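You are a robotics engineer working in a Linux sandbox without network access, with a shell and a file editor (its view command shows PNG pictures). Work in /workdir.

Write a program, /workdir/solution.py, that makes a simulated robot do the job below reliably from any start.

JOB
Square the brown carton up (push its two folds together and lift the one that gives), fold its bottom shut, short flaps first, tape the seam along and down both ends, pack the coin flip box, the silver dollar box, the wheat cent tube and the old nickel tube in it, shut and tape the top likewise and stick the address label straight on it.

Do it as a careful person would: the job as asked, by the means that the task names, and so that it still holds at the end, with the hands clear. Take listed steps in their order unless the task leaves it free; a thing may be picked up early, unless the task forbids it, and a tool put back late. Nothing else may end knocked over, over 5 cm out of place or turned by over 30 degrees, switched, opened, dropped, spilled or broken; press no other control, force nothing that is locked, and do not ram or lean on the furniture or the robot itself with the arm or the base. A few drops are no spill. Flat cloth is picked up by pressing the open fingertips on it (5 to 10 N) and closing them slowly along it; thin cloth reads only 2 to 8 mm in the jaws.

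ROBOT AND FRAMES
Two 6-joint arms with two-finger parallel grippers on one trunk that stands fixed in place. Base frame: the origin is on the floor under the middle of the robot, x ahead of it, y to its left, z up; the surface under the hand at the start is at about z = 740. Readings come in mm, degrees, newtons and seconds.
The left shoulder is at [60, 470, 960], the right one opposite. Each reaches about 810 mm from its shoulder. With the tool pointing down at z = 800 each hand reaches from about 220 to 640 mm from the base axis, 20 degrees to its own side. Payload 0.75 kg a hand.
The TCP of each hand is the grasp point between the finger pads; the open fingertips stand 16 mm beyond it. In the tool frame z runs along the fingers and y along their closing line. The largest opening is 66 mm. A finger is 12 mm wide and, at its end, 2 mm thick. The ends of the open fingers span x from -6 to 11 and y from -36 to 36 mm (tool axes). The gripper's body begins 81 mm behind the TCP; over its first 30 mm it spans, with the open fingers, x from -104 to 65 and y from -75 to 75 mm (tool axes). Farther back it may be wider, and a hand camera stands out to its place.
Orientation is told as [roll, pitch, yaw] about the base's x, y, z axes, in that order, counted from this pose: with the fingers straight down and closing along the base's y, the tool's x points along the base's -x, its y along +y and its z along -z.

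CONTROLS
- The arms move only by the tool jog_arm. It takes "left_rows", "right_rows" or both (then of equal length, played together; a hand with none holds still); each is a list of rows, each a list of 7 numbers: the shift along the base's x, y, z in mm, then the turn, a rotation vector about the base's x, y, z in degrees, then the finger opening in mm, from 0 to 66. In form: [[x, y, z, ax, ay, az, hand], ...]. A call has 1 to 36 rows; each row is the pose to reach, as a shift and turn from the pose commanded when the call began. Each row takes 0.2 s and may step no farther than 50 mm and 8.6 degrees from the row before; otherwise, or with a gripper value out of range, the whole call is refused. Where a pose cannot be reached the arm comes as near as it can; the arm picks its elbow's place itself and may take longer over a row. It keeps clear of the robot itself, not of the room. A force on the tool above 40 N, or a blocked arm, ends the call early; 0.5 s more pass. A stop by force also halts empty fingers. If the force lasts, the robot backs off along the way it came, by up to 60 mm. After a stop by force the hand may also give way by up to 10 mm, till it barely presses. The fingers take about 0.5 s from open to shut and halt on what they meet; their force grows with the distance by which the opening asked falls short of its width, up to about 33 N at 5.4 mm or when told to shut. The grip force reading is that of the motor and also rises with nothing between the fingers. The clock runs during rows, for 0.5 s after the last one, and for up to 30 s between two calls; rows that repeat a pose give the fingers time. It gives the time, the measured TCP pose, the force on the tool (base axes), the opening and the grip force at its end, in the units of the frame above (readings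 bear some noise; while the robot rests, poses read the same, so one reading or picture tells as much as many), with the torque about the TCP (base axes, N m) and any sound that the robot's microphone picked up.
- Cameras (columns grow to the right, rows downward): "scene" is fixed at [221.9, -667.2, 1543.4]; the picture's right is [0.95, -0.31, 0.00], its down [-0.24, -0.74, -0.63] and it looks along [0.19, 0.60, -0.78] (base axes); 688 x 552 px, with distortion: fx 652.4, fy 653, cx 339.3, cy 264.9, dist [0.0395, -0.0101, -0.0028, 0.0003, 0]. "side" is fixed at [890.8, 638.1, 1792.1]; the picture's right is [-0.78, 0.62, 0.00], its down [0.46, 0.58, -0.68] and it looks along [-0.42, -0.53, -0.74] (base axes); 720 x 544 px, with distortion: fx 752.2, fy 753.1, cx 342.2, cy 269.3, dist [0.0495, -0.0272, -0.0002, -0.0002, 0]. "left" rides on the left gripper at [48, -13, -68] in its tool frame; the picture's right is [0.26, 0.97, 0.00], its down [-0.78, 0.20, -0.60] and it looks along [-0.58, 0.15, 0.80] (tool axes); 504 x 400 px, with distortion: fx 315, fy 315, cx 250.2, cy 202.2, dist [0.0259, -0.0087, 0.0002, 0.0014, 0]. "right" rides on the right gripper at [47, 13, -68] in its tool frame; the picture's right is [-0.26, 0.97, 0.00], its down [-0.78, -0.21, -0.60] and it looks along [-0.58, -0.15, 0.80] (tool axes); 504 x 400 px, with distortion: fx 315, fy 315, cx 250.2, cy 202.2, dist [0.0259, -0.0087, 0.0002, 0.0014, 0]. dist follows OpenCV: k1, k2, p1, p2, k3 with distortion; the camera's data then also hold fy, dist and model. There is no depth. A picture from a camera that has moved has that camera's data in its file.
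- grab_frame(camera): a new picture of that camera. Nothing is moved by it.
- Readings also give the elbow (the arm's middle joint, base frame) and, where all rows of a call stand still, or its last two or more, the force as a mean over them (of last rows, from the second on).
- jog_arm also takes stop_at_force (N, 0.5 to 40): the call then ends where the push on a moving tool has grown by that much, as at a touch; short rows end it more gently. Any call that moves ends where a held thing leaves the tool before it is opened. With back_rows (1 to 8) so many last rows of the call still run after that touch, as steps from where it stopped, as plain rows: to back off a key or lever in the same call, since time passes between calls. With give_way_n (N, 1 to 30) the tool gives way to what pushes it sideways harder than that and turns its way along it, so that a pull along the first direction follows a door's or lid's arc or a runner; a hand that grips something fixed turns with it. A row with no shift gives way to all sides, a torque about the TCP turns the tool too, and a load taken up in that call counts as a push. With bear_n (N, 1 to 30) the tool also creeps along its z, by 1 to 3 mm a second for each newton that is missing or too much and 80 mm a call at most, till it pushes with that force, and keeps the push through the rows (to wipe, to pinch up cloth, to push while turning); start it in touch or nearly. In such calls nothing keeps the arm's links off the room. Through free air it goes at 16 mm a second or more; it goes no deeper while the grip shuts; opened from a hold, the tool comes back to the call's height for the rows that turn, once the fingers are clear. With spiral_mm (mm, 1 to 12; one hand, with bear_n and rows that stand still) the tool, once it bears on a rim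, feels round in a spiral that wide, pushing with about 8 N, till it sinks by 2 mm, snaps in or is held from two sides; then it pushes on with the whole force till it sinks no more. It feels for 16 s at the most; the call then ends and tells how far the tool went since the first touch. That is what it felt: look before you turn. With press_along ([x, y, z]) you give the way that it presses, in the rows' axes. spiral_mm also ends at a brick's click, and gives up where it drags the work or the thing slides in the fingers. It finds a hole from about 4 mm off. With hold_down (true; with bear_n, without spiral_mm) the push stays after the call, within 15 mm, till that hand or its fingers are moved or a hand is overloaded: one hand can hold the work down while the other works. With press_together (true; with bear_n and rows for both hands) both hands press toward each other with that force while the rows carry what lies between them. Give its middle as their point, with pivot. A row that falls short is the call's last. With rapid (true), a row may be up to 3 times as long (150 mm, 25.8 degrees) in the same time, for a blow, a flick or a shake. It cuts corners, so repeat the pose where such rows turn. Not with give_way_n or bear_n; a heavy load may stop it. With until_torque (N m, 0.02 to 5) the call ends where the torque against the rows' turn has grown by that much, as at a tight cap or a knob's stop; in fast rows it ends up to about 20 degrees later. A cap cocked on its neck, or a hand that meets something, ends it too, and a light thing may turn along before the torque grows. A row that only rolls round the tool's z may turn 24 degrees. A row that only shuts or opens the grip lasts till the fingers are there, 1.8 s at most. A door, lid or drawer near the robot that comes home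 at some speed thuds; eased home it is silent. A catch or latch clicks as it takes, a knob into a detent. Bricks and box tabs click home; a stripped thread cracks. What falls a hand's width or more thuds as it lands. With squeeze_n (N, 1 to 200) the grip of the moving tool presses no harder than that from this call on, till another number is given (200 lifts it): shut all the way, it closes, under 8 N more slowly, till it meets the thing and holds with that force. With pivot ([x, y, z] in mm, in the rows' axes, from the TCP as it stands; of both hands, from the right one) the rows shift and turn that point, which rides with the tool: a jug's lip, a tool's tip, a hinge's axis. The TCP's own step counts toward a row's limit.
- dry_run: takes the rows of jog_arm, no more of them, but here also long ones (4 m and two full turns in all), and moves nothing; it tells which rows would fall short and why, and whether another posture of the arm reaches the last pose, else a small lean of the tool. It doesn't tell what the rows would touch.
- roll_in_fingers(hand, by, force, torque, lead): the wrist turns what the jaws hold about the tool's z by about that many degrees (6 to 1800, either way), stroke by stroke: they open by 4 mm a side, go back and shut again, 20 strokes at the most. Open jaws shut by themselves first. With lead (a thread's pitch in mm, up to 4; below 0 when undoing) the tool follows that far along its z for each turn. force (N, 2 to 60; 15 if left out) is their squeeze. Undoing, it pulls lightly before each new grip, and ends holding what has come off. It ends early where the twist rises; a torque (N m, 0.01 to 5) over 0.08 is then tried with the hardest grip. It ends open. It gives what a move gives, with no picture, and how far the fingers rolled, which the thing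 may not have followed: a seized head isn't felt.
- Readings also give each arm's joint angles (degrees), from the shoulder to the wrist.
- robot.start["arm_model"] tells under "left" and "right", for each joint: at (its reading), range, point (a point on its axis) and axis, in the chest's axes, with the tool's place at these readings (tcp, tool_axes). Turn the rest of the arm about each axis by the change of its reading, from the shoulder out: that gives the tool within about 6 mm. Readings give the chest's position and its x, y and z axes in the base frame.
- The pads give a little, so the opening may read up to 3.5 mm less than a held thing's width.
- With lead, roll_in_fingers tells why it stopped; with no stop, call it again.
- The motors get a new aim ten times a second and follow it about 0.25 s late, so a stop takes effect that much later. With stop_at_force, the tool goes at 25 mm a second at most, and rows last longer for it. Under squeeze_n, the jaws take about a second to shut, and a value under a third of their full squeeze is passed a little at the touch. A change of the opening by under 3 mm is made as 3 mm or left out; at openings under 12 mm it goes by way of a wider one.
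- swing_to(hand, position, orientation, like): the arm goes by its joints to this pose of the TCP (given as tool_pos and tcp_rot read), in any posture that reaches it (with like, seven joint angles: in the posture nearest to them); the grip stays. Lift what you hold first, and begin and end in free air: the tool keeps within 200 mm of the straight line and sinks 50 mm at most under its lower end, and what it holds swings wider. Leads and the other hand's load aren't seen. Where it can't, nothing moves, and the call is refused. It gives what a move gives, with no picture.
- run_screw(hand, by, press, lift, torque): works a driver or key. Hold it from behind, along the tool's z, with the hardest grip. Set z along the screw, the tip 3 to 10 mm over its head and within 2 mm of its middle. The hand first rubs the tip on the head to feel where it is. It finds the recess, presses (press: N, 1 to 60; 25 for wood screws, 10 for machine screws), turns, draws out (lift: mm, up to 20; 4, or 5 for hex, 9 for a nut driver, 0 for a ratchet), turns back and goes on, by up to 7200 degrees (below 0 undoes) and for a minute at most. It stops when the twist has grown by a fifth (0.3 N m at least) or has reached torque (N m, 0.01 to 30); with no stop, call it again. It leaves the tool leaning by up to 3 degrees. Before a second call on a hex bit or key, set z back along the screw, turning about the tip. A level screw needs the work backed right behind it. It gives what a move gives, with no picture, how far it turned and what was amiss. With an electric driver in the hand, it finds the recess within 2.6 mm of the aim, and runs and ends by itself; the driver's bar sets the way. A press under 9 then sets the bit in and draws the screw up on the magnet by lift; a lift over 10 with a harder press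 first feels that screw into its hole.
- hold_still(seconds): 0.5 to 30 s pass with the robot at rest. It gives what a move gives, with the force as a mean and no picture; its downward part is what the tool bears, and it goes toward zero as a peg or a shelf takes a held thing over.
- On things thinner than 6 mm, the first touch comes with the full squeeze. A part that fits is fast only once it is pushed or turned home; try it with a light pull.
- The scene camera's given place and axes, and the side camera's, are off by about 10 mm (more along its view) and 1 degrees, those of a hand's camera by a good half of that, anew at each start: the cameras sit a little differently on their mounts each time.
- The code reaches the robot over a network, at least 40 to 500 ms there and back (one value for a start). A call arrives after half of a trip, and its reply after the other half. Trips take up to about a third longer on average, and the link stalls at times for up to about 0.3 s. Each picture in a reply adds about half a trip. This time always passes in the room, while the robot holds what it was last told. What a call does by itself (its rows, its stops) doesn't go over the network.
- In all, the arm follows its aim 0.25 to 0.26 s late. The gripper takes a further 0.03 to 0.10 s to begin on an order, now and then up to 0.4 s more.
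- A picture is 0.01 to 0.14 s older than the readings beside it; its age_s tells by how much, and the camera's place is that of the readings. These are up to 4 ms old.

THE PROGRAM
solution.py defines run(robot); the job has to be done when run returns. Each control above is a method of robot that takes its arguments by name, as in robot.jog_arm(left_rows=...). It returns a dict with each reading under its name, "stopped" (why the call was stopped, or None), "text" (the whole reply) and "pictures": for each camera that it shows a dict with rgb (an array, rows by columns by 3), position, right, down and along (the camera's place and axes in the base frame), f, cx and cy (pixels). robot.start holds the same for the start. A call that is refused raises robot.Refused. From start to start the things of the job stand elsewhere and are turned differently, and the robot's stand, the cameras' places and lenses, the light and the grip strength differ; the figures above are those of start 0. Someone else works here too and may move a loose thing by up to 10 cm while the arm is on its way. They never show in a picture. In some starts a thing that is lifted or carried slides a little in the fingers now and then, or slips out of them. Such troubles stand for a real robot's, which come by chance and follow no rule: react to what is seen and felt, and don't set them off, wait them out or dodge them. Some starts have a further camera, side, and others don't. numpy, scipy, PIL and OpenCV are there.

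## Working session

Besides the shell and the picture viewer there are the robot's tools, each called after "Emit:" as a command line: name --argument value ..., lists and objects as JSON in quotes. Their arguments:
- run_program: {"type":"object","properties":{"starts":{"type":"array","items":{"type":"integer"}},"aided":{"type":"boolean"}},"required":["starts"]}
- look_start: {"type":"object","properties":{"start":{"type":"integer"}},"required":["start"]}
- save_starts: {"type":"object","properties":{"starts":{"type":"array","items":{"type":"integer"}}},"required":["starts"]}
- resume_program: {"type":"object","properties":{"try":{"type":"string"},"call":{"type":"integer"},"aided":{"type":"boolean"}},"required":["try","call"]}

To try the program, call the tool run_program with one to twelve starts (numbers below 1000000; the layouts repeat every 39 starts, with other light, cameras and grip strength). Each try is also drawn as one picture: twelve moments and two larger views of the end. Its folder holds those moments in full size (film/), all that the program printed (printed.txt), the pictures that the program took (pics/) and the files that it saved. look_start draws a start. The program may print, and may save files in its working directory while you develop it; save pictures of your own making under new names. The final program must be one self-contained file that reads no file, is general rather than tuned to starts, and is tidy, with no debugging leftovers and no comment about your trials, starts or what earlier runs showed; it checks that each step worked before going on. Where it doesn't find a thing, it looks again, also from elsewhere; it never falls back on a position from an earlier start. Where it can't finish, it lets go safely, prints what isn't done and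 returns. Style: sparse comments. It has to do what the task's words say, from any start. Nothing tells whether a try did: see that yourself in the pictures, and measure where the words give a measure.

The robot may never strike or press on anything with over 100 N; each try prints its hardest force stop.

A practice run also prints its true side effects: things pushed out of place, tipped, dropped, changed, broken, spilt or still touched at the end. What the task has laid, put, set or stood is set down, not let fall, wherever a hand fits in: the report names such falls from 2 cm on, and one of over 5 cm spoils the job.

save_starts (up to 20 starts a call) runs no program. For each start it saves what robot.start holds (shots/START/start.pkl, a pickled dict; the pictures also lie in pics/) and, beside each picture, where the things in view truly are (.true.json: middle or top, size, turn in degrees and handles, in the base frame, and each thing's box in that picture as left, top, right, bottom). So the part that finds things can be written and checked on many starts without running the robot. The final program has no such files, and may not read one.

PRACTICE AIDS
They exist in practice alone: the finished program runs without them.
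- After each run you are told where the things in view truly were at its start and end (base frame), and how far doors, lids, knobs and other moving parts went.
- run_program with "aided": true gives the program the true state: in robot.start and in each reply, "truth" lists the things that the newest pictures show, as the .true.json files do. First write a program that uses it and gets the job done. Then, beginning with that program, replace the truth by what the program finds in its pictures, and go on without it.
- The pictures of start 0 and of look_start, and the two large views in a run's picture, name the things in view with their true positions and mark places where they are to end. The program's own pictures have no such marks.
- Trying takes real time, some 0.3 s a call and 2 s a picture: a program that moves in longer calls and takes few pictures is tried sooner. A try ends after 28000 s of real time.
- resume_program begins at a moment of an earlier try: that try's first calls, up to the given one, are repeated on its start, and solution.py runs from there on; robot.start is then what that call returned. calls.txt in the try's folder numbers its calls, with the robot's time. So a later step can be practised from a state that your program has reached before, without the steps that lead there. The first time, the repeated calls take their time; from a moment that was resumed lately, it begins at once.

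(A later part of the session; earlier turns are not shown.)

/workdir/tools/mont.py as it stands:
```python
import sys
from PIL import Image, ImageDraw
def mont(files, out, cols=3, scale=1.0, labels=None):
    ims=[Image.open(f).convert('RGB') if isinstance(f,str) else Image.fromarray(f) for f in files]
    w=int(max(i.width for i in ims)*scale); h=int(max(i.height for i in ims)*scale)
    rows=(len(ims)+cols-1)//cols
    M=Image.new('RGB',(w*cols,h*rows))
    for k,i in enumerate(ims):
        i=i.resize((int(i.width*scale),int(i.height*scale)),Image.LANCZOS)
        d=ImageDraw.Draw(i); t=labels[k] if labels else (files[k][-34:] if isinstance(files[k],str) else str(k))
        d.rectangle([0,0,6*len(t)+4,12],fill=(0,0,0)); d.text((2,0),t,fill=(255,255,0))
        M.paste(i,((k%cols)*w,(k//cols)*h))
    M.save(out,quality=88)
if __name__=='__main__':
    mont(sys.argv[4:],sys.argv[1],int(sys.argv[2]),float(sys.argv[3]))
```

View /workdir/v/a.jpg

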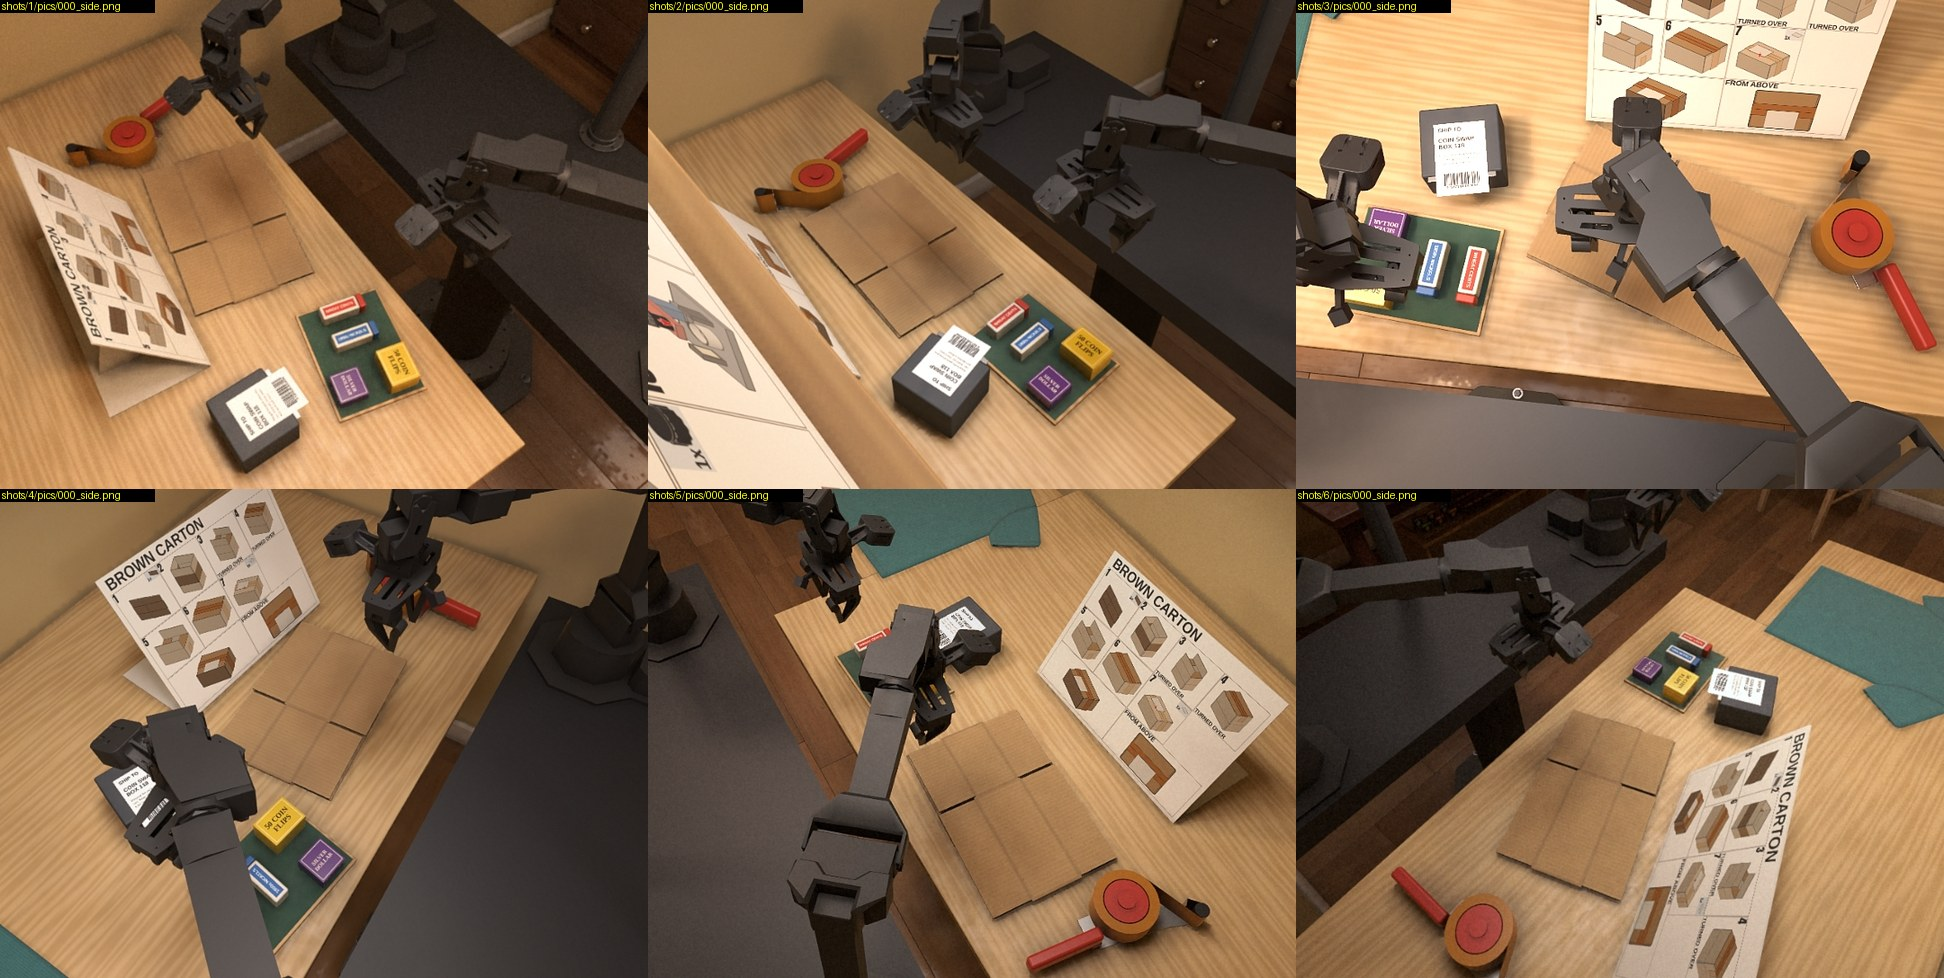

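```bash
cd /workdir; cat > solution.py <<'EOF'
import numpy as np, os, time
from scipy.spatial.transform import Rotation as Rot
R0=np.diag([-1.,1.,-1.])
def rpy2R(r): return Rot.from_euler('xyz',r,degrees=True).as_matrix()@R0
def run(robot):
    print(os.getcwd(), os.listdir('.'), [a for a in dir(robot) if not a.startswith('_')])
    s=robot.start
    cmd={h:(np.array(s[h+'_tool_pos']),rpy2R(s[h+'_tcp_rot'])) for h in('left','right')}
    def go(h,p,rpy,w=66):
        p0,Ra=cmd[h]; p=np.array(p,float); Rb=rpy2R(rpy)
        rv=Rot.from_matrix(Rb@Ra.T).as_rotvec(degrees=True)
        n=int(max(1,np.ceil(np.linalg.norm(p-p0)/35),np.ceil(np.linalg.norm(rv)/7)))
        rows=[[*((p-p0)*k/n),*(rv*k/n),w] for k in range(1,n+1)]
        r=robot.jog_arm(**{h+'_rows':[[float(x) for x in q] for q in rows]})
        cmd[h]=(p,Rb)
        print('GO',h,p,rpy,'->',r[h+'_tool_pos'],r[h+'_tcp_rot'],r[h+'_contact_force'],r['stopped'],list(r.get('pictures',{})),r['t'])
        return r
    r=go('right',[430,-120,1080],[0,-15,-10]); print(r['text']); print(list(r))
    g=robot.grab_frame(camera='right'); print(g['text']); print(list(g))
    go('right',[500,-130,1030],[0,-10,0]); robot.grab_frame(camera='right')
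    go('right',[500,-230,1030],[0,-10,0]); robot.grab_frame(camera='right')
    go('right',[500,-200,950],[0,-10,0]); robot.grab_frame(camera='right')
    go('right',[400,-500,1000],[0,25,0]); robot.grab_frame(camera='right')
    go('right',[430,-540,900],[0,25,0]); robot.grab_frame(camera='right')
    go('right',[480,-560,860],[0,25,0]); robot.grab_frame(camera='right')
    go('right',[380,-540,860],[0,25,0]); robot.grab_frame(camera='right')
    go('right',[430,-480,860],[0,0,-80]); robot.grab_frame(camera='right')
    go('right',[430,-480,820],[-25,0,0]); robot.grab_frame(camera='right')
    d=robot.dry_run(right_rows=[[500,0,0,0,0,0,66]]); print(d)
    d=robot.hold_still(seconds=0.5); print(d['text'])
EOF
```

```text
(no output)
```

Emit:
run_program --starts '[0]' --aided true

```text
start 0: the program ran to its end; ended at 21 s after 22 calls; force stops 0; side effects: none; picture: runs/003_start0/film.png
truly, at the start (base frame, mm): brown carton middle [442.0, -169.0, 742.0], turned -94.0 degrees; coin flip box middle [390.0, 138.0, 768.0], turned -101.0 degrees; brown carton inside top [400.0, -166.0, 818.0], turned -94.0 degrees; silver dollar box middle [300.0, 156.0, 761.0], turned -101.0 degrees; wheat cent tube middle [376.0, 288.0, 762.0], turned -101.0 degrees; old nickel tube middle [364.0, 229.0, 762.0], turned -101.0 degrees; address label middle [564.0, 96.0, 815.0], turned -111.0 degrees; goods board middle [360.0, 207.0, 744.0], turned -101.0 degrees; brown carton left bottom flap middle [362.0, -129.0, 748.0], turned to 0.0 degrees (shut 90.0, open 0.0); brown carton front bottom flap middle [356.0, -164.0, 742.0], turned to 0.0 degrees (shut 90.0, open 0.0); brown carton left wall middle [444.0, -134.0, 748.0], turned to 2.0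 degrees (shut 90.0, open 0.0); brown carton back bottom flap middle [347.0, -313.0, 751.0], turned to 0.0 degrees (shut 90.0, open 0.0); brown carton back wall middle [433.0, -319.0, 751.0], turned to 178.0 degrees (shut 90.0, open 0.0); label feeder middle [588.0, 87.0, 777.0], turned -111.0 degrees; brown carton left top flap middle [526.0, -139.0, 748.0], turned to 0.0 degrees (shut 90.0, open 0.0); brown carton right bottom flap middle [348.0, -349.0, 744.0], turned to -0.0 degrees (shut 90.0, open 0.0)
truly, at the end (base frame, mm): brown carton middle [442.0, -169.0, 742.0], turned -94.0 degrees; coin flip box middle [390.0, 138.0, 768.0], turned -101.0 degrees; brown carton inside top [400.0, -166.0, 818.0], turned -94.0 degrees; silver dollar box middle [300.0, 156.0, 761.0], turned -101.0 degrees; wheat cent tube middle [376.0, 288.0, 762.0], turned -101.0 degrees; old nickel tube middle [364.0, 229.0, 762.0], turned -101.0 degrees; address label middle [564.0, 96.0, 815.0], turned -111.0 degrees; red tape gun middle [464.0, -579.0, 769.0], turned 16.0 degrees; brown carton right wall middle [431.0, -354.0, 744.0], turned to 2.0 degrees (shut 90.0, open 0.0); brown carton right top flap middle [513.0, -359.0, 744.0], turned to -0.0 degrees (shut 90.0, open 0.0); brown carton right bottom flap middle [348.0, -349.0, 744.0], turned to -0.0 degrees (shut 90.0, open 0.0); brown carton back wall middle [433.0, -319.0, 751.0], turned to 178.0 degrees (shut 90.0, open 0.0); brown carton back top flap middle [519.0, -324.0, 751.0], turned to 0.0 degrees (shut 90.0, open 0.0); brown carton back bottom flap middle [347.0, -313.0, 751.0], turned to 0.0 degrees (shut 90.0, open 0.0); goods board middle [360.0, 207.0, 744.0], turned -101.0 degrees; brown carton front top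 flap middle [528.0, -174.0, 742.0], turned to 0.0 degrees (shut 90.0, open 0.0)
truly, parts that move: brown carton left bottom flap turns from 90 (shut) to 0 (open) degrees: 0 at the start, 0 to 0 on the way, 0 at the end; brown carton front bottom flap turns from 90 (shut) to 0 (open) degrees: 0 at the start, 0 to 0 on the way, 0 at the end; brown carton left wall turns from 90 (shut) to 0 (open) degrees: 2 at the start, 2 to 2 on the way, 2 at the end; brown carton back bottom flap turns from 90 (shut) to 0 (open) degrees: 0 at the start, 0 to 0 on the way, 0 at the end; brown carton back wall turns from 90 (shut) to 0 (open) degrees: 178 at the start, 178 to 178 on the way, 178 at the end; brown carton left top flap turns from 90 (shut) to 0 (open) degrees: 0 at the start, 0 to 0 on the way, 0 at the end; brown carton right bottom flap turns from 90 (shut) to 0 (open) degrees: -0 at the start, -0 to -0 on the way, -0 at the end; brown carton front top flap turns from 90 (shut) to 0 (open) degrees: 0 at the start, 0 to 0 on the way, 0 at the end
, 'foot_top_z': [740.0, 798.0], 'handles': [[379.0, -621.0, 769.0]]}, {'name': 'brown carton right wall', 'centre': [431.0, -354.0, 744.0], 'moves': 'turns', 'axis': [-1.0, 0.06, 0.0], 'pivot': [435.0, -279.0, 743.0], 'now': 2.0, 'shut_open': [90.0, 0.0]}, {'name': 'brown carton right top flap', 'centre': [513.0, -359.0, 744.0], 'handles': [[543.0, -360.0, 744.0]], 'moves': 'turns', 'axis': [-0.06, -1.0, 0.03], 'pivot': [475.0, -356.0, 744.0], 'now': -0.0, 'shut_open': [90.0, 0.0]}, {'name': 'brown carton right bottom flap', 'centre': [348.0, -349.0, 744.0], 'handles': [[320.0, -323.0, 744.0]], 'moves': 'turns', 'axis': [0.06, 1.0, -0.03], 'pivot': [387.0, -351.0, 744.0], 'now': -0.0, 'shut_open': [90.0, 0.0]}, {'name': 'brown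 carton back wall', 'centre': [433.0, -319.0, 751.0], 'moves': 'turns', 'axis': [-1.0, 0.06, 0.0], 'pivot': [426.0, -428.0, 749.0], 'now': 178.0, 'shut_open': [90.0, 0.0]}, {'name': 'brown carton back top flap', 'centre': [519.0, -324.0, 751.0], 'handles': [[549.0, -326.0, 751.0]], 'moves': 'turns', 'axis': [0.06, 1.0, 0.0], 'pivot': [481.0, -321.0, 751.0], 'now': 0.0, 'shut_open': [90.0, 0.0]}, {'name': 'brown carton back bottom flap', 'centre': [347.0, -313.0, 751.0], 'handles': [[315.0, -347.0, 751.0]], 'moves': 'turns', 'axis': [-0.06, -1.0, 0.0], 'pivot': [385.0, -316.0, 751.0], 'now': 0.0, 'shut_open': [90.0, 0.0]}, {'name': 'goods board', 'centre': [360.0, 207.0, 744.0], 'size': [220.0, 170.0, 8.0], 'yaw': -101.0, 'tilt': 0, 'foot_top_z': [740.0, 748.0]}, {'name': 'brown carton front top flap', 'centre': [528.0, -174.0, 742.0], 'handles': [[558.0, -176.0, 742.0]], 'moves': 'turns', 'axis': [-0.06, -1.0, 0.0], 'pivot': [490.0, -172.0, 742.0], 'now': 0.0, 'shut_open': [90.0, 0.0]}], 'pictures': {}}
t: 20.5
left_tool_pos: [317.7, 153.2, 1023.3]
left_tcp_rot: [0.6, 0.5, -0.2]
left_contact_force: [0.3, 0.5, 0.4]
left_mean force: [0.14, 0.22, 0.06]
left_torque: [-0.02, 0.02, 0.03]
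left_width: 66.0
left_finger_force: 0.2
left_joint angles: [50.9, 10.3, 0.0, 83.9, 0.0, 86.7, 50.7]
left_elbow: [131.0, 382.8, 1245.1]
right_tool_pos: [428.7, -480.6, 825.3]
right_tcp_rot: [-24.0, -0.2, -0.5]
right_contact_force: [-0.2, -0.4, 2.1]
right_mean force: [0.26, 0.03, 1.83]
right_torque: [-0.01, 0.09, -0.06]
right_width: 66.0
right_finger_force: 0.1
right_joint angles: [10.9, 20.8, 0.0, 113.9, -29.6, 53.9, 30.9]
right_elbow: [220.0, -439.1, 1219.1]
chest position: [-0.1, -0.0, 960.0]
chest axes: [[1.0, 0.0, 0.0], [0.0, 1.0, 0.0], [0.0, 0.0, 1.0]]
```

```bash
cd /workdir; ls runs/003_start0 runs/003_start0/*/; cut -c1-400 runs/003_start0/printed.txt | head -90; cat runs/003_start0/calls.txt | cut -c1-200
```

```text
runs/003_start0:
calls.txt
film
film.png
pics
printed.txt
solution.py

runs/003_start0/film/:
00_0s.png
01_0s.png
02_6s.png
03_6s.png
04_6s.png
05_11s.png
06_11s.png
07_19s.png
08_19s.png
09_19s.png
10_21s.png
11_21s.png

runs/003_start0/pics/:
000_left.json
000_left.png
000_right.json
000_right.png
000_scene.json
000_scene.png
000_side.json
000_side.png
002_right.json
002_right.png
004_right.json
004_right.png
006_right.json
006_right.png
009_right.json
009_right.png
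011_right.json
011_right.png
013_right.json
013_right.png
016_right.json
016_right.png
018_right.json
018_right.png
020_right.json
020_right.png
023_right.json
023_right.png
/workdir/runs/003_start0 ['.link', 'solution.py', 'printed.txt', 'pics'] ['Refused', 'start']
GO right [ 430. -120. 1080.] [0, -15, -10] -> [428.1, -119.6, 1079.0] [-0.1, -14.7, -9.6] [-5.7, -6.0, -3.8] None [] 1.4
t: 1.4
left_tool_pos: [317.7, 153.5, 1023.2]
left_tcp_rot: [0.6, 0.6, -0.1]
left_contact_force: [0.0, 0.3, -0.2]
left_torque: [-0.03, 0.03, 0.0]
left_width: 66.0
left_finger_force: 0.1
left_joint angles: [50.8, 10.3, 0.0, 83.9, 0.1, 86.7, 50.7]
left_elbow: [131.0, 382.8, 1245.1]
right_tool_pos: [428.1, -119.6, 1079.0]
right_tcp_rot: [-0.1, -14.7, -9.6]
right_contact_force: [-5.7, -6.0, -3.8]
right_torque: [0.08, -0.04, 0.06]
right_width: 66.0
right_finger_force: 0.1
right_joint angles: [48.5, 26.8, 0.0, 49.5, -12.5, 95.8, 55.9]
right_elbow: [185.0, -329.0, 1200.9]
right joints allow a turn about the tool's z of: [120.0, -230.0]
chest position: [-0.1, -0.0, 960.0]
chest axes: [[1.0, 0.0, 0.0], [0.0, 1.0, 0.0], [0.0, 0.0, 1.0]]
['stopped', 'text', 't', 'left_tool_pos', 'left_tcp_rot', 'left_contact_force', 'left_torque', 'left_width', 'left_finger_force', 'left_joint angles', 'left_elbow', 'right_tool_pos', 'right_tcp_rot', 'right_contact_force', 'right_torque', 'right_width', 'right_finger_force', 'right_joint angles', 'right_elbow', "right joints allow a turn about the tool's z of", 'chest position', 'chest axes', 'tru
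taken
['stopped', 'text', 'taken', 'truth', 'pictures']
GO right [ 500. -130. 1030.] [0, -10, 0] -> [499.2, -132.5, 1027.0] [0.1, -10.0, -0.3] [-7.5, -6.2, -3.4] None [] 2.8
GO right [ 500. -230. 1030.] [0, -10, 0] -> [502.1, -229.8, 1020.9] [-0.3, -9.0, -0.3] [7.2, 3.5, 1.4] None [] 4.2
GO right [ 500. -200.  950.] [0, -10, 0] -> [498.7, -199.8, 953.3] [0.7, -10.1, -0.1] [-0.2, 0.8, 2.4] None [] 5.6
GO right [ 400. -500. 1000.] [0, 25, 0] -> [398.3, -498.6, 998.3] [1.1, 25.7, -0.2] [-1.9, -0.2, -2.4] None [] 8.4
GO right [ 430. -540.  900.] [0, 25, 0] -> [428.2, -538.7, 905.8] [1.1, 24.9, -0.2] [-1.9, 0.7, 1.4] None [] 10.0
GO right [ 480. -560.  860.] [0, 25, 0] -> [475.7, -557.0, 862.4] [1.2, 25.1, -0.1] [-4.8, 1.9, -0.9] None [] 11.2
GO right [ 380. -540.  860.] [0, 25, 0] -> [379.1, -538.9, 858.1] [1.4, 25.9, 0.0] [4.9, -1.7, -1.3] None [] 12.8
GO right [ 430. -480.  860.] [0, 0, -80] -> [427.1, -479.9, 857.8] [-0.6, -0.3, -80.2] [4.7, -0.7, -1.5] None [] 15.9
GO right [ 430. -480.  820.] [-25, 0, 0] -> [428.9, -480.4, 826.0] [-24.0, -0.3, -0.5] [1.2, 0.4, 2.4] None [] 19.1
{'stopped': None, 'text': 'right hand would fall short: row 1 (row 1: joint 2 at its end (1 is at the shoulder); short by 270.0 mm and 0.0 degrees; no clear posture reaches the last pose from here)', 'right hand would fall short': 'row 1 (row 1: joint 2 at its end (1 is at the shoulder); short by 270.0 mm and 0.0 degrees; no clear posture reaches the last pose from here)', 'truth': [{'name': 'brow
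t: 20.5
left_tool_pos: [317.7, 153.2, 1023.3]
left_tcp_rot: [0.6, 0.5, -0.2]
left_contact_force: [0.3, 0.5, 0.4]
left_mean force: [0.14, 0.22, 0.06]
left_torque: [-0.02, 0.02, 0.03]
left_width: 66.0
left_finger_force: 0.2
left_joint angles: [50.9, 10.3, 0.0, 83.9, 0.0, 86.7, 50.7]
left_elbow: [131.0, 382.8, 1245.1]
right_tool_pos: [428.7, -480.6, 825.3]
right_tcp_rot: [-24.0, -0.2, -0.5]
right_contact_force: [-0.2, -0.4, 2.1]
right_mean force: [0.26, 0.03, 1.83]
right_torque: [-0.01, 0.09, -0.06]
right_width: 66.0
right_finger_force: 0.1
right_joint angles: [10.9, 20.8, 0.0, 113.9, -29.6, 53.9, 30.9]
right_elbow: [220.0, -439.1, 1219.1]
chest position: [-0.1, -0.0, 960.0]
chest axes: [[1.0, 0.0, 0.0], [0.0, 1.0, 0.0], [0.0, 0.0, 1.0]]
1 1.4 s jog_arm
2 1.5 s grab_frame
3 2.8 s jog_arm
4 2.9 s grab_frame
5 4.2 s jog_arm
6 4.3 s grab_frame
7 5.6 s jog_arm
8 5.8 s grab_frame
9 8.4 s jog_arm
10 8.5 s grab_frame
11 10.0 s jog_arm
12 10.1 s grab_frame
13 11.2 s jog_arm
14 11.3 s grab_frame
15 12.8 s jog_arm
16 12.9 s grab_frame
17 15.9 s jog_arm
18 16.0 s grab_frame
19 19.1 s jog_arm
20 19.2 s grab_frame
21 19.4 s dry_run
22 20.5 s hold_still
```

```bash
cd /workdir; P=runs/003_start0/pics; python3 tools/mont.py v/a.jpg 2 1.8 $P/{002,004,006,009}_right.png; python3 tools/mont.py v/b.jpg 3 1.3 $P/{011,013,016,018,020,023}_right.png; grep -o "{'name': 'red tape gun'[^}]*}" runs/003_start0/printed.txt
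```

```text
{'name': 'red tape gun', 'centre': [464.0, -579.0, 769.0], 'size': [307.0, 125.0, 58.0], 'yaw': 16.0, 'tilt': 0, 'foot_top_z': [740.0, 798.0], 'handles': [[379.0, -621.0, 769.0]]}
```

View /workdir/v/a.jpg

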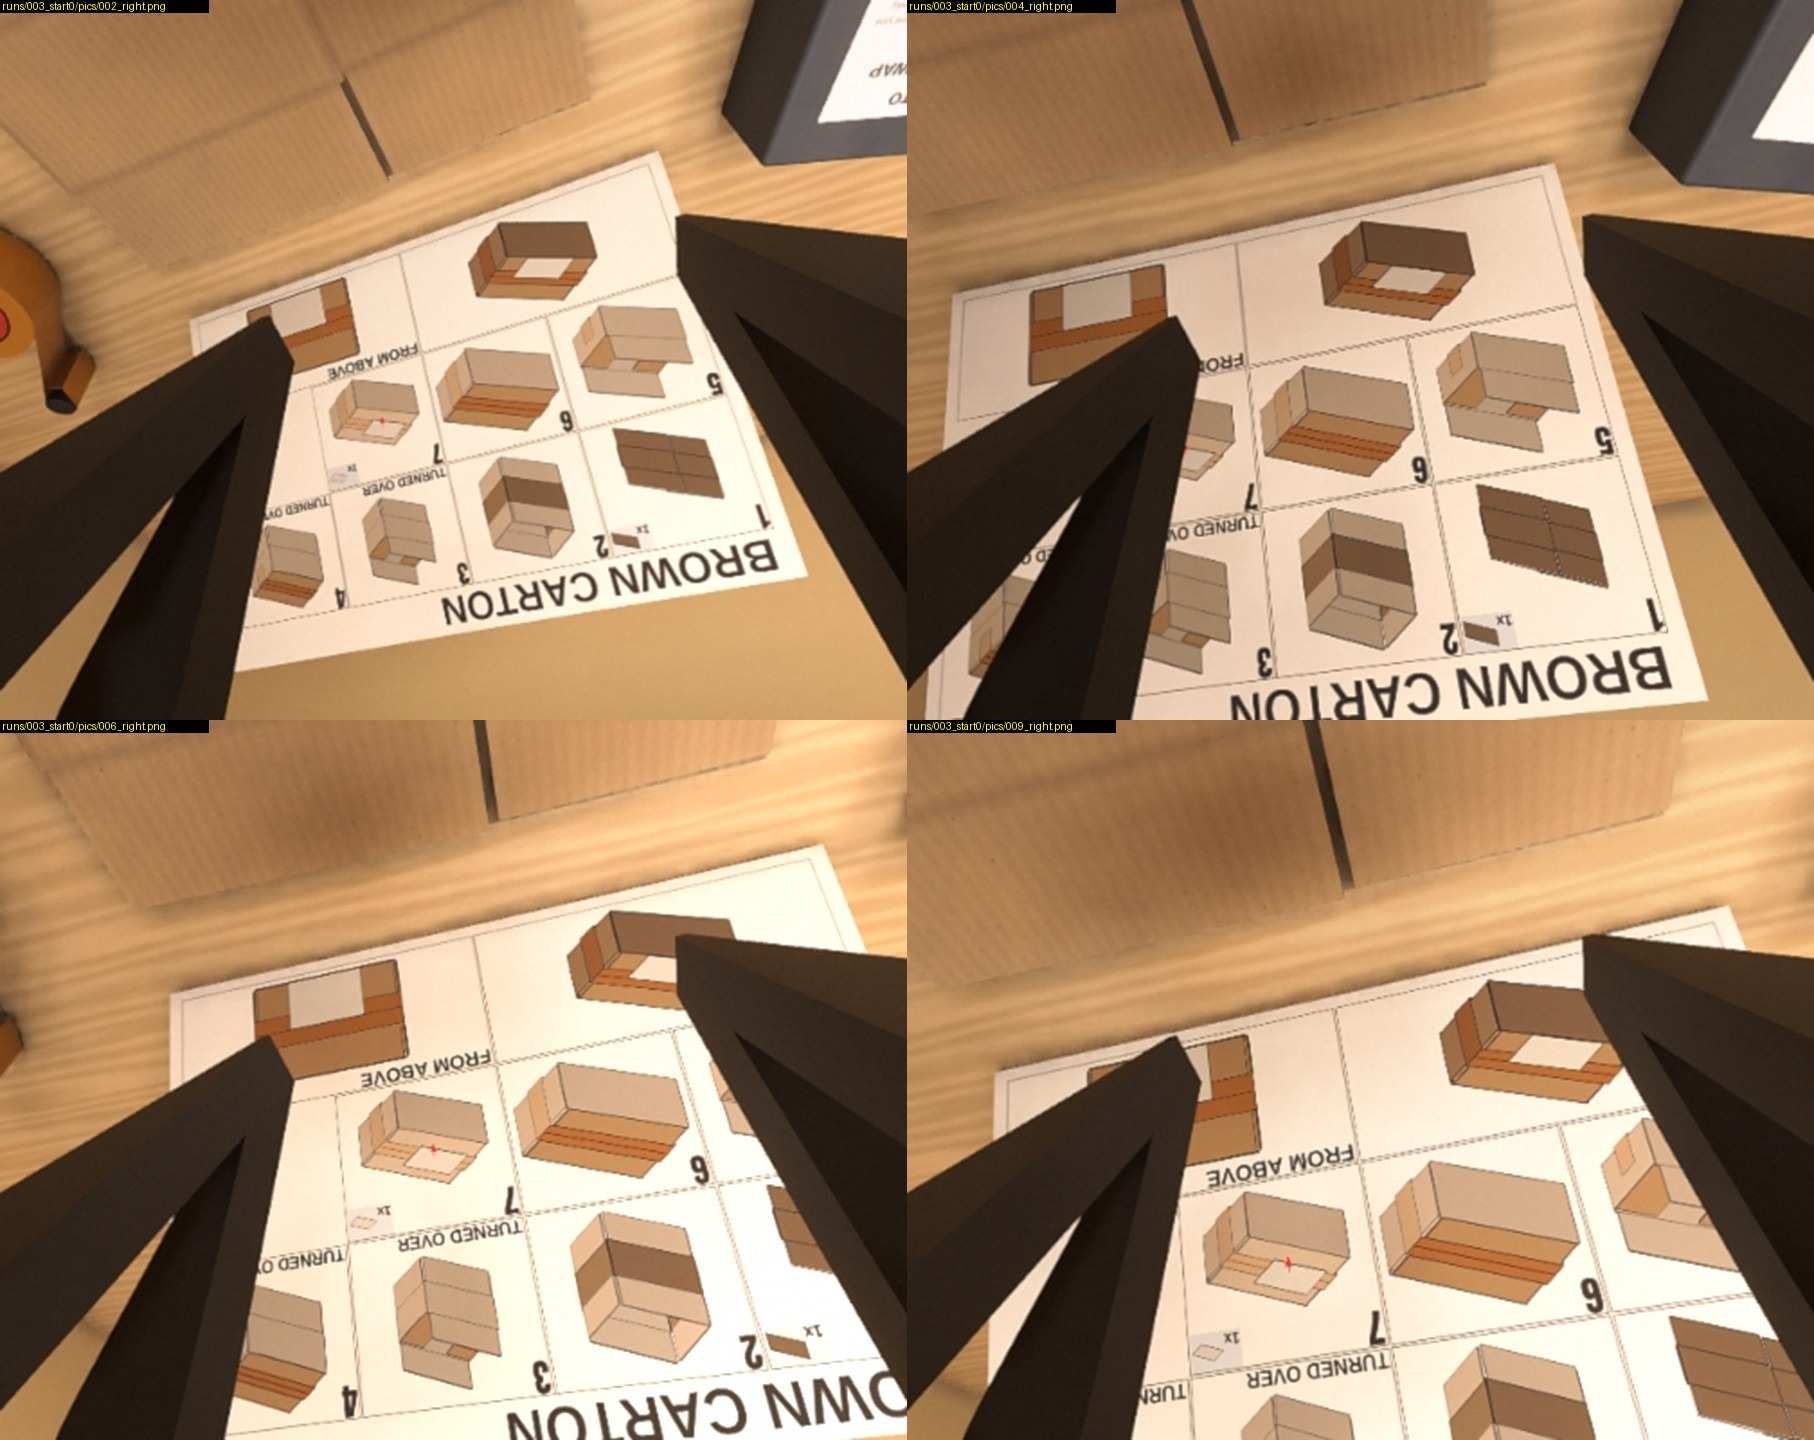

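View /workdir/v/b.jpg

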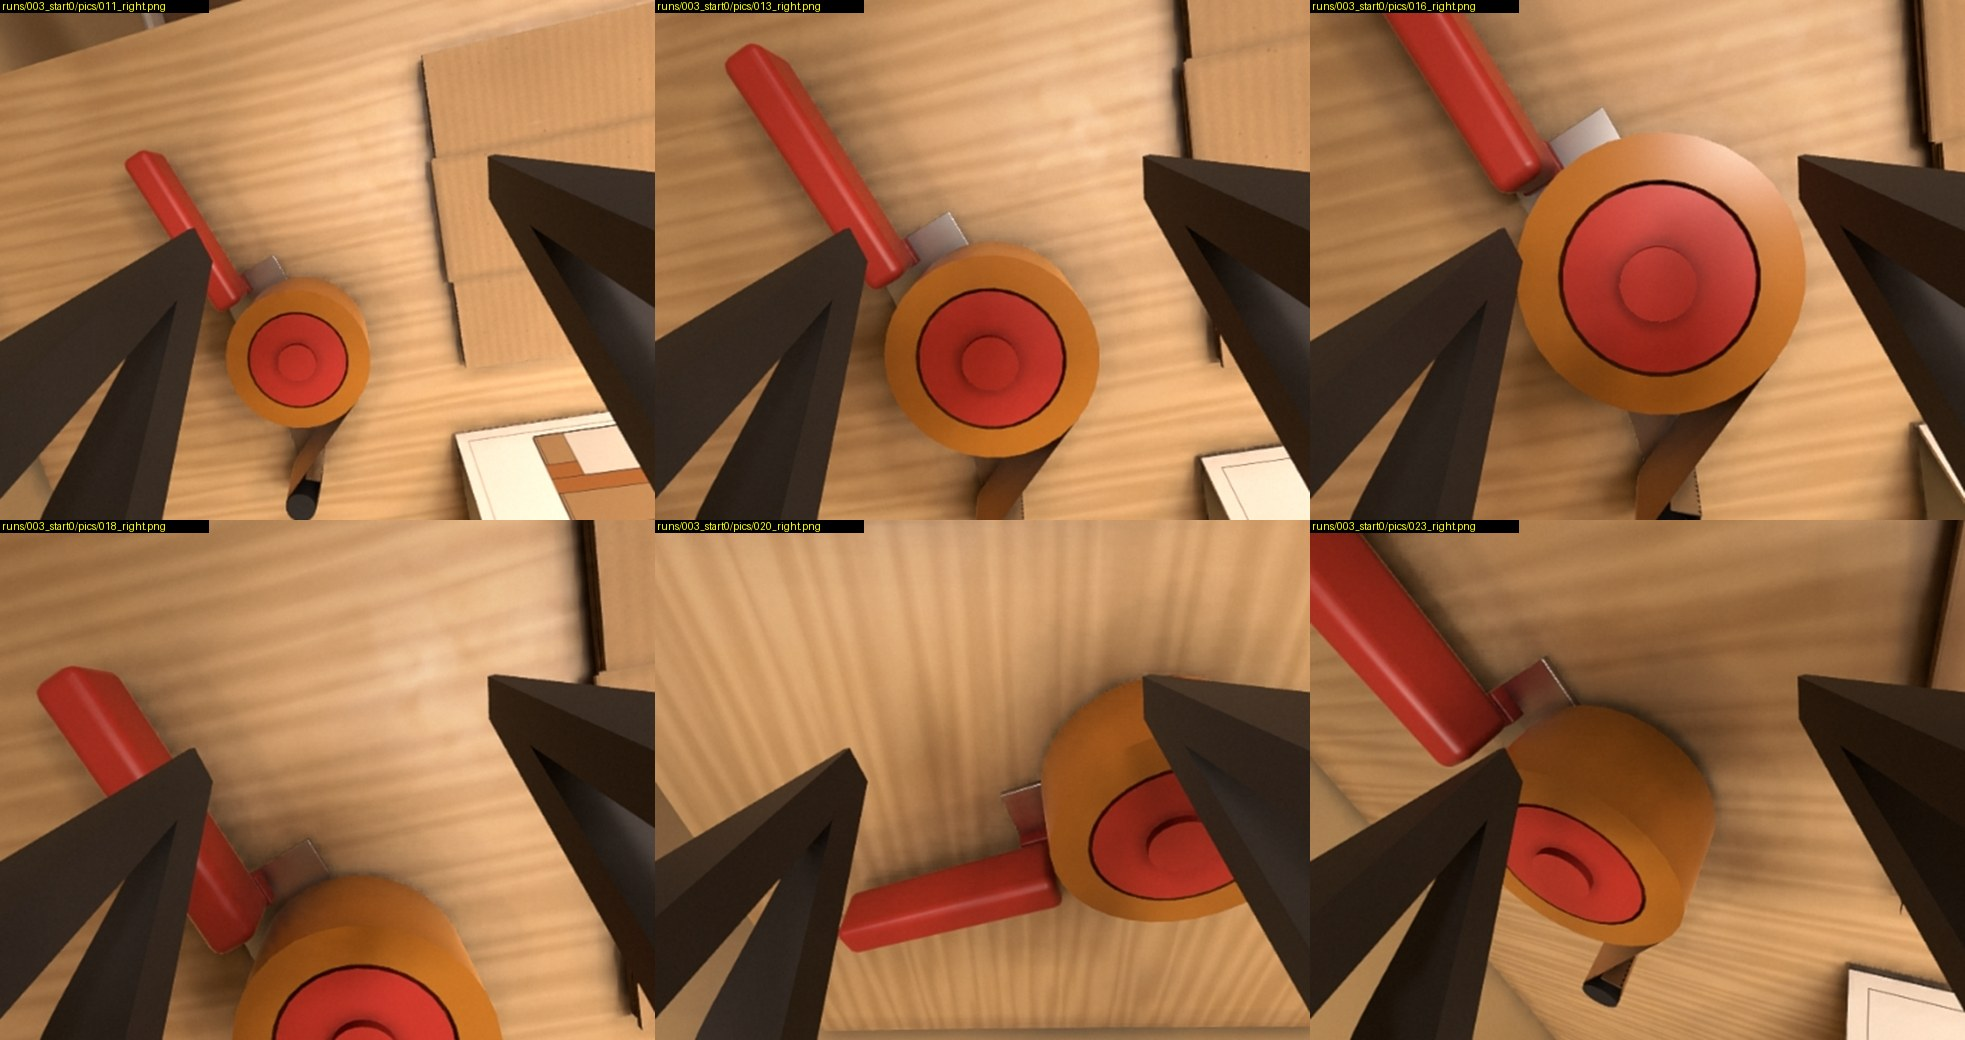

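```bash
cd /workdir; cat > solution.py <<'EOF'
import numpy as np, os, time, pickle
from scipy.spatial.transform import Rotation as Rot
R0=np.diag([-1.,1.,-1.])
def rpy2R(r): return Rot.from_euler('xyz',r,degrees=True).as_matrix()@R0
def run(robot):
    try:
        print(os.listdir('/workdir'))
    except Exception as e: print(e)
    s=robot.start
    cmd={h:(np.array(s[h+'_tool_pos']),rpy2R(s[h+'_tcp_rot'])) for h in('left','right')}
    def go(h,p,rpy,w=66):
        p0,Ra=cmd[h]; p=np.array(p,float); Rb=rpy2R(rpy)
        rv=Rot.from_matrix(Rb@Ra.T).as_rotvec(degrees=True)
        n=int(max(1,np.ceil(np.linalg.norm(p-p0)/35),np.ceil(np.linalg.norm(rv)/7)))
        rows=[[*((p-p0)*k/n),*(rv*k/n),w] for k in range(1,n+1)]
        r=robot.jog_arm(**{h+'_rows':[[float(x) for x in q] for q in rows]})
        cmd[h]=(p,Rb)
        print('GO',h,p,rpy,'->',r[h+'_tool_pos'],r[h+'_tcp_rot'],r[h+'_contact_force'],r['stopped'],r['t'])
        robot.grab_frame(camera=h)
        return r
    go('right',[560,-200,960],[0,-5,0],0)
    go('right',[570,-260,900],[0,-10,0],0)
    go('right',[500,-540,960],[0,25,0],0)
    go('right',[560,-570,860],[0,25,0],0)
    go('right',[590,-570,830],[0,25,0],0)
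    go('right',[590,-620,800],[0,0,70],0)
    go('right',[590,-620,780],[0,-20,70],0)
    go('right',[590,-620,900],[0,0,0],0)
    go('right',[590,-490,900],[0,0,-80],0)
    go('right',[590,-490,790],[0,0,-80],0)
    go('left',[560,80,920],[0,25,0],0)
    go('left',[470,130,860],[0,-10,-20],0)
    go('left',[470,130,830],[0,-40,-20],0)
    go('left',[500,220,860],[0,0,-100],0)
EOF
```

```text
(no output)
```

Emit:
run_program --starts '[0]'

```text
start 0: the program ran to its end; ended at 32 s after 28 calls; force stops 0; side effects: none; picture: runs/004_start0/film.png
truly, at the start (base frame, mm): brown carton middle [442.0, -169.0, 742.0], turned -94.0 degrees; coin flip box middle [390.0, 138.0, 768.0], turned -101.0 degrees; brown carton inside top [400.0, -166.0, 818.0], turned -94.0 degrees; silver dollar box middle [300.0, 156.0, 761.0], turned -101.0 degrees; wheat cent tube middle [376.0, 288.0, 762.0], turned -101.0 degrees; old nickel tube middle [364.0, 229.0, 762.0], turned -101.0 degrees; address label middle [564.0, 96.0, 815.0], turned -111.0 degrees; goods board middle [360.0, 207.0, 744.0], turned -101.0 degrees; brown carton left bottom flap middle [362.0, -129.0, 748.0], turned to 0.0 degrees (shut 90.0, open 0.0); brown carton front bottom flap middle [356.0, -164.0, 742.0], turned to 0.0 degrees (shut 90.0, open 0.0); brown carton left wall middle [444.0, -134.0, 748.0], turned to 2.0 degrees (shut 90.0, open 0.0); brown carton back bottom flap middle [347.0, -313.0, 751.0], turned to 0.0 degrees (shut 90.0, open 0.0); brown carton back wall middle [433.0, -319.0, 751.0], turned to 178.0 degrees (shut 90.0, open 0.0); label feeder middle [588.0, 87.0, 777.0], turned -111.0 degrees; brown carton left top flap middle [526.0, -139.0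, 748.0], turned to 0.0 degrees (shut 90.0, open 0.0); brown carton right bottom flap middle [348.0, -349.0, 744.0], turned to -0.0 degrees (shut 90.0, open 0.0)
truly, at the end (base frame, mm): brown carton middle [442.0, -169.0, 742.0], turned -94.0 degrees; coin flip box middle [390.0, 138.0, 768.0], turned -101.0 degrees; brown carton inside top [400.0, -166.0, 818.0], turned -94.0 degrees; silver dollar box middle [300.0, 156.0, 761.0], turned -101.0 degrees; wheat cent tube middle [376.0, 288.0, 762.0], turned -101.0 degrees; old nickel tube middle [364.0, 229.0, 762.0], turned -101.0 degrees; address label middle [564.0, 96.0, 815.0], turned -111.0 degrees; red tape gun middle [464.0, -579.0, 769.0], turned 16.0 degrees; brown carton right top flap middle [513.0, -359.0, 744.0], turned to -0.0 degrees (shut 90.0, open 0.0); goods board middle [360.0, 207.0, 744.0], turned -101.0 degrees; brown carton back top flap middle [519.0, -324.0, 751.0], turned to 0.0 degrees (shut 90.0, open 0.0); brown carton right wall middle [431.0, -354.0, 744.0], turned to 2.0 degrees (shut 90.0, open 0.0); brown carton back wall middle [433.0, -319.0, 751.0], turned to 178.0 degrees (shut 90.0, open 0.0); brown carton right bottom flap middle [348.0, -349.0, 744.0], turned to -0.0 degrees (shut 90.0, open 0.0); carton leaflet middle [716.0, -247.0, 873.0], turned -92.0 degrees; brown carton back bottom flap middle [347.0, -313.0, 751.0], turned to 0.0 degrees (shut 90.0, open 0.0)
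truly, parts that move: brown carton left bottom flap turns from 90 (shut) to 0 (open) degrees: 0 at the start, 0 to 0 on the way, 0 at the end; brown carton front bottom flap turns from 90 (shut) to 0 (open) degrees: 0 at the start, 0 to 0 on the way, 0 at the end; brown carton left wall turns from 90 (shut) to 0 (open) degrees: 2 at the start, 2 to 2 on the way, 2 at the end; brown carton back bottom flap turns from 90 (shut) to 0 (open) degrees: 0 at the start, 0 to 0 on the way, 0 at the end; brown carton back wall turns from 90 (shut) to 0 (open) degrees: 178 at the start, 178 to 178 on the way, 178 at the end; brown carton left top flap turns from 90 (shut) to 0 (open) degrees: 0 at the start, 0 to 0 on the way, 0 at the end; brown carton right bottom flap turns from 90 (shut) to 0 (open) degrees: -0 at the start, -0 to -0 on the way, -0 at the end; brown carton front top flap turns from 90 (shut) to 0 (open) degrees: 0 at the start, 0 to 0 on the way, 0 at the end
['shots', 'solution.py', 'v', 'tools', 'pics', 'start0', 'runs']
GO right [ 560. -200.  960.] [0, -5, 0] -> [558.7, -201.9, 959.0] [0.4, -4.6, -0.2] [-6.7, -3.6, -1.2] None 2.4
GO right [ 570. -260.  900.] [0, -10, 0] -> [566.4, -261.7, 885.2] [0.0, -8.2, -0.3] [8.1, 3.5, -0.8] None 3.8
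GO right [ 500. -540.  960.] [0, 25, 0] -> [497.6, -540.4, 960.1] [1.2, 25.3, -0.4] [-7.7, 0.3, -1.8] None 6.4
GO right [ 560. -570.  860.] [0, 25, 0] -> [556.3, -566.1, 859.4] [1.2, 25.5, 0.1] [-11.1, 2.0, 0.2] None 7.9
GO right [ 590. -570.  830.] [0, 25, 0] -> [569.7, -568.2, 867.5] [0.8, 23.6, -0.2] [-11.5, 1.8, 5.7] None 9.0
GO right [ 590. -620.  800.] [0, 0, 70] -> [564.4, -618.4, 805.3] [3.1, -0.4, 69.9] [7.9, -2.2, -2.2] None 12.2
GO right [ 590. -620.  780.] [0, -20, 70] -> [567.8, -619.2, 801.3] [1.5, -20.4, 69.9] [1.8, 0.5, 0.4] None 13.8
GO right [ 590. -620.  900.] [0, 0, 0] -> [565.9, -619.1, 908.5] [1.6, 1.1, 0.1] [-3.0, 0.0, -1.7] None 16.8
GO right [ 590. -490.  900.] [0, 0, -80] -> [567.8, -489.9, 907.6] [-1.1, -0.1, -79.8] [6.9, -0.8, -0.9] None 20.0
GO right [ 590. -490.  790.] [0, 0, -80] -> [568.6, -490.4, 812.7] [0.4, -0.4, -80.0] [1.3, 0.1, 2.1] None 21.6
GO left [560.  80. 920.] [0, 25, 0] -> [456.8, 111.2, 963.8] [-0.1, 14.1, 0.3] [-1.0, 0.9, 1.5] None 23.4
GO left [470. 130. 860.] [0, -10, -20] -> [365.3, 163.1, 898.0] [0.2, -19.4, -20.0] [3.4, -3.6, -0.8] None 25.6
GO left [470. 130. 830.] [0, -40, -20] -> [365.7, 161.1, 877.7] [-0.8, -50.8, -19.8] [0.0, 0.9, 0.8] None 27.7
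GO left [500. 220. 860.] [0, 0, -100] -> [391.8, 252.3, 905.5] [-1.3, -11.0, -99.6] [-3.4, 2.0, 0.1] None 31.4
```

```bash
cd /workdir; P=runs/004_start0/pics; ls $P/*.png | tr '\n' ' '; python3 - <<'EOF'
import sys,glob; sys.path.insert(0,'tools')
from mont import mont
f=sorted(glob.glob('runs/004_start0/pics/*.png'))[4:]
mont(f[2:8],'v/a.jpg',3,1.3); mont(f[0:2]+f[8:10]+f[11:13],'v/b.jpg',3,1.3)
EOF
```

```text
runs/004_start0/pics/000_left.png runs/004_start0/pics/000_right.png runs/004_start0/pics/000_scene.png runs/004_start0/pics/000_side.png runs/004_start0/pics/002_right.png runs/004_start0/pics/004_right.png runs/004_start0/pics/007_right.png runs/004_start0/pics/009_right.png runs/004_start0/pics/011_right.png runs/004_start0/pics/014_right.png runs/004_start0/pics/016_right.png runs/004_start0/pics/018_right.png runs/004_start0/pics/021_right.png runs/004_start0/pics/023_right.png runs/004_start0/pics/025_left.png runs/004_start0/pics/028_left.png runs/004_start0/pics/030_left.png runs/004_start0/pics/033_left.png 
```

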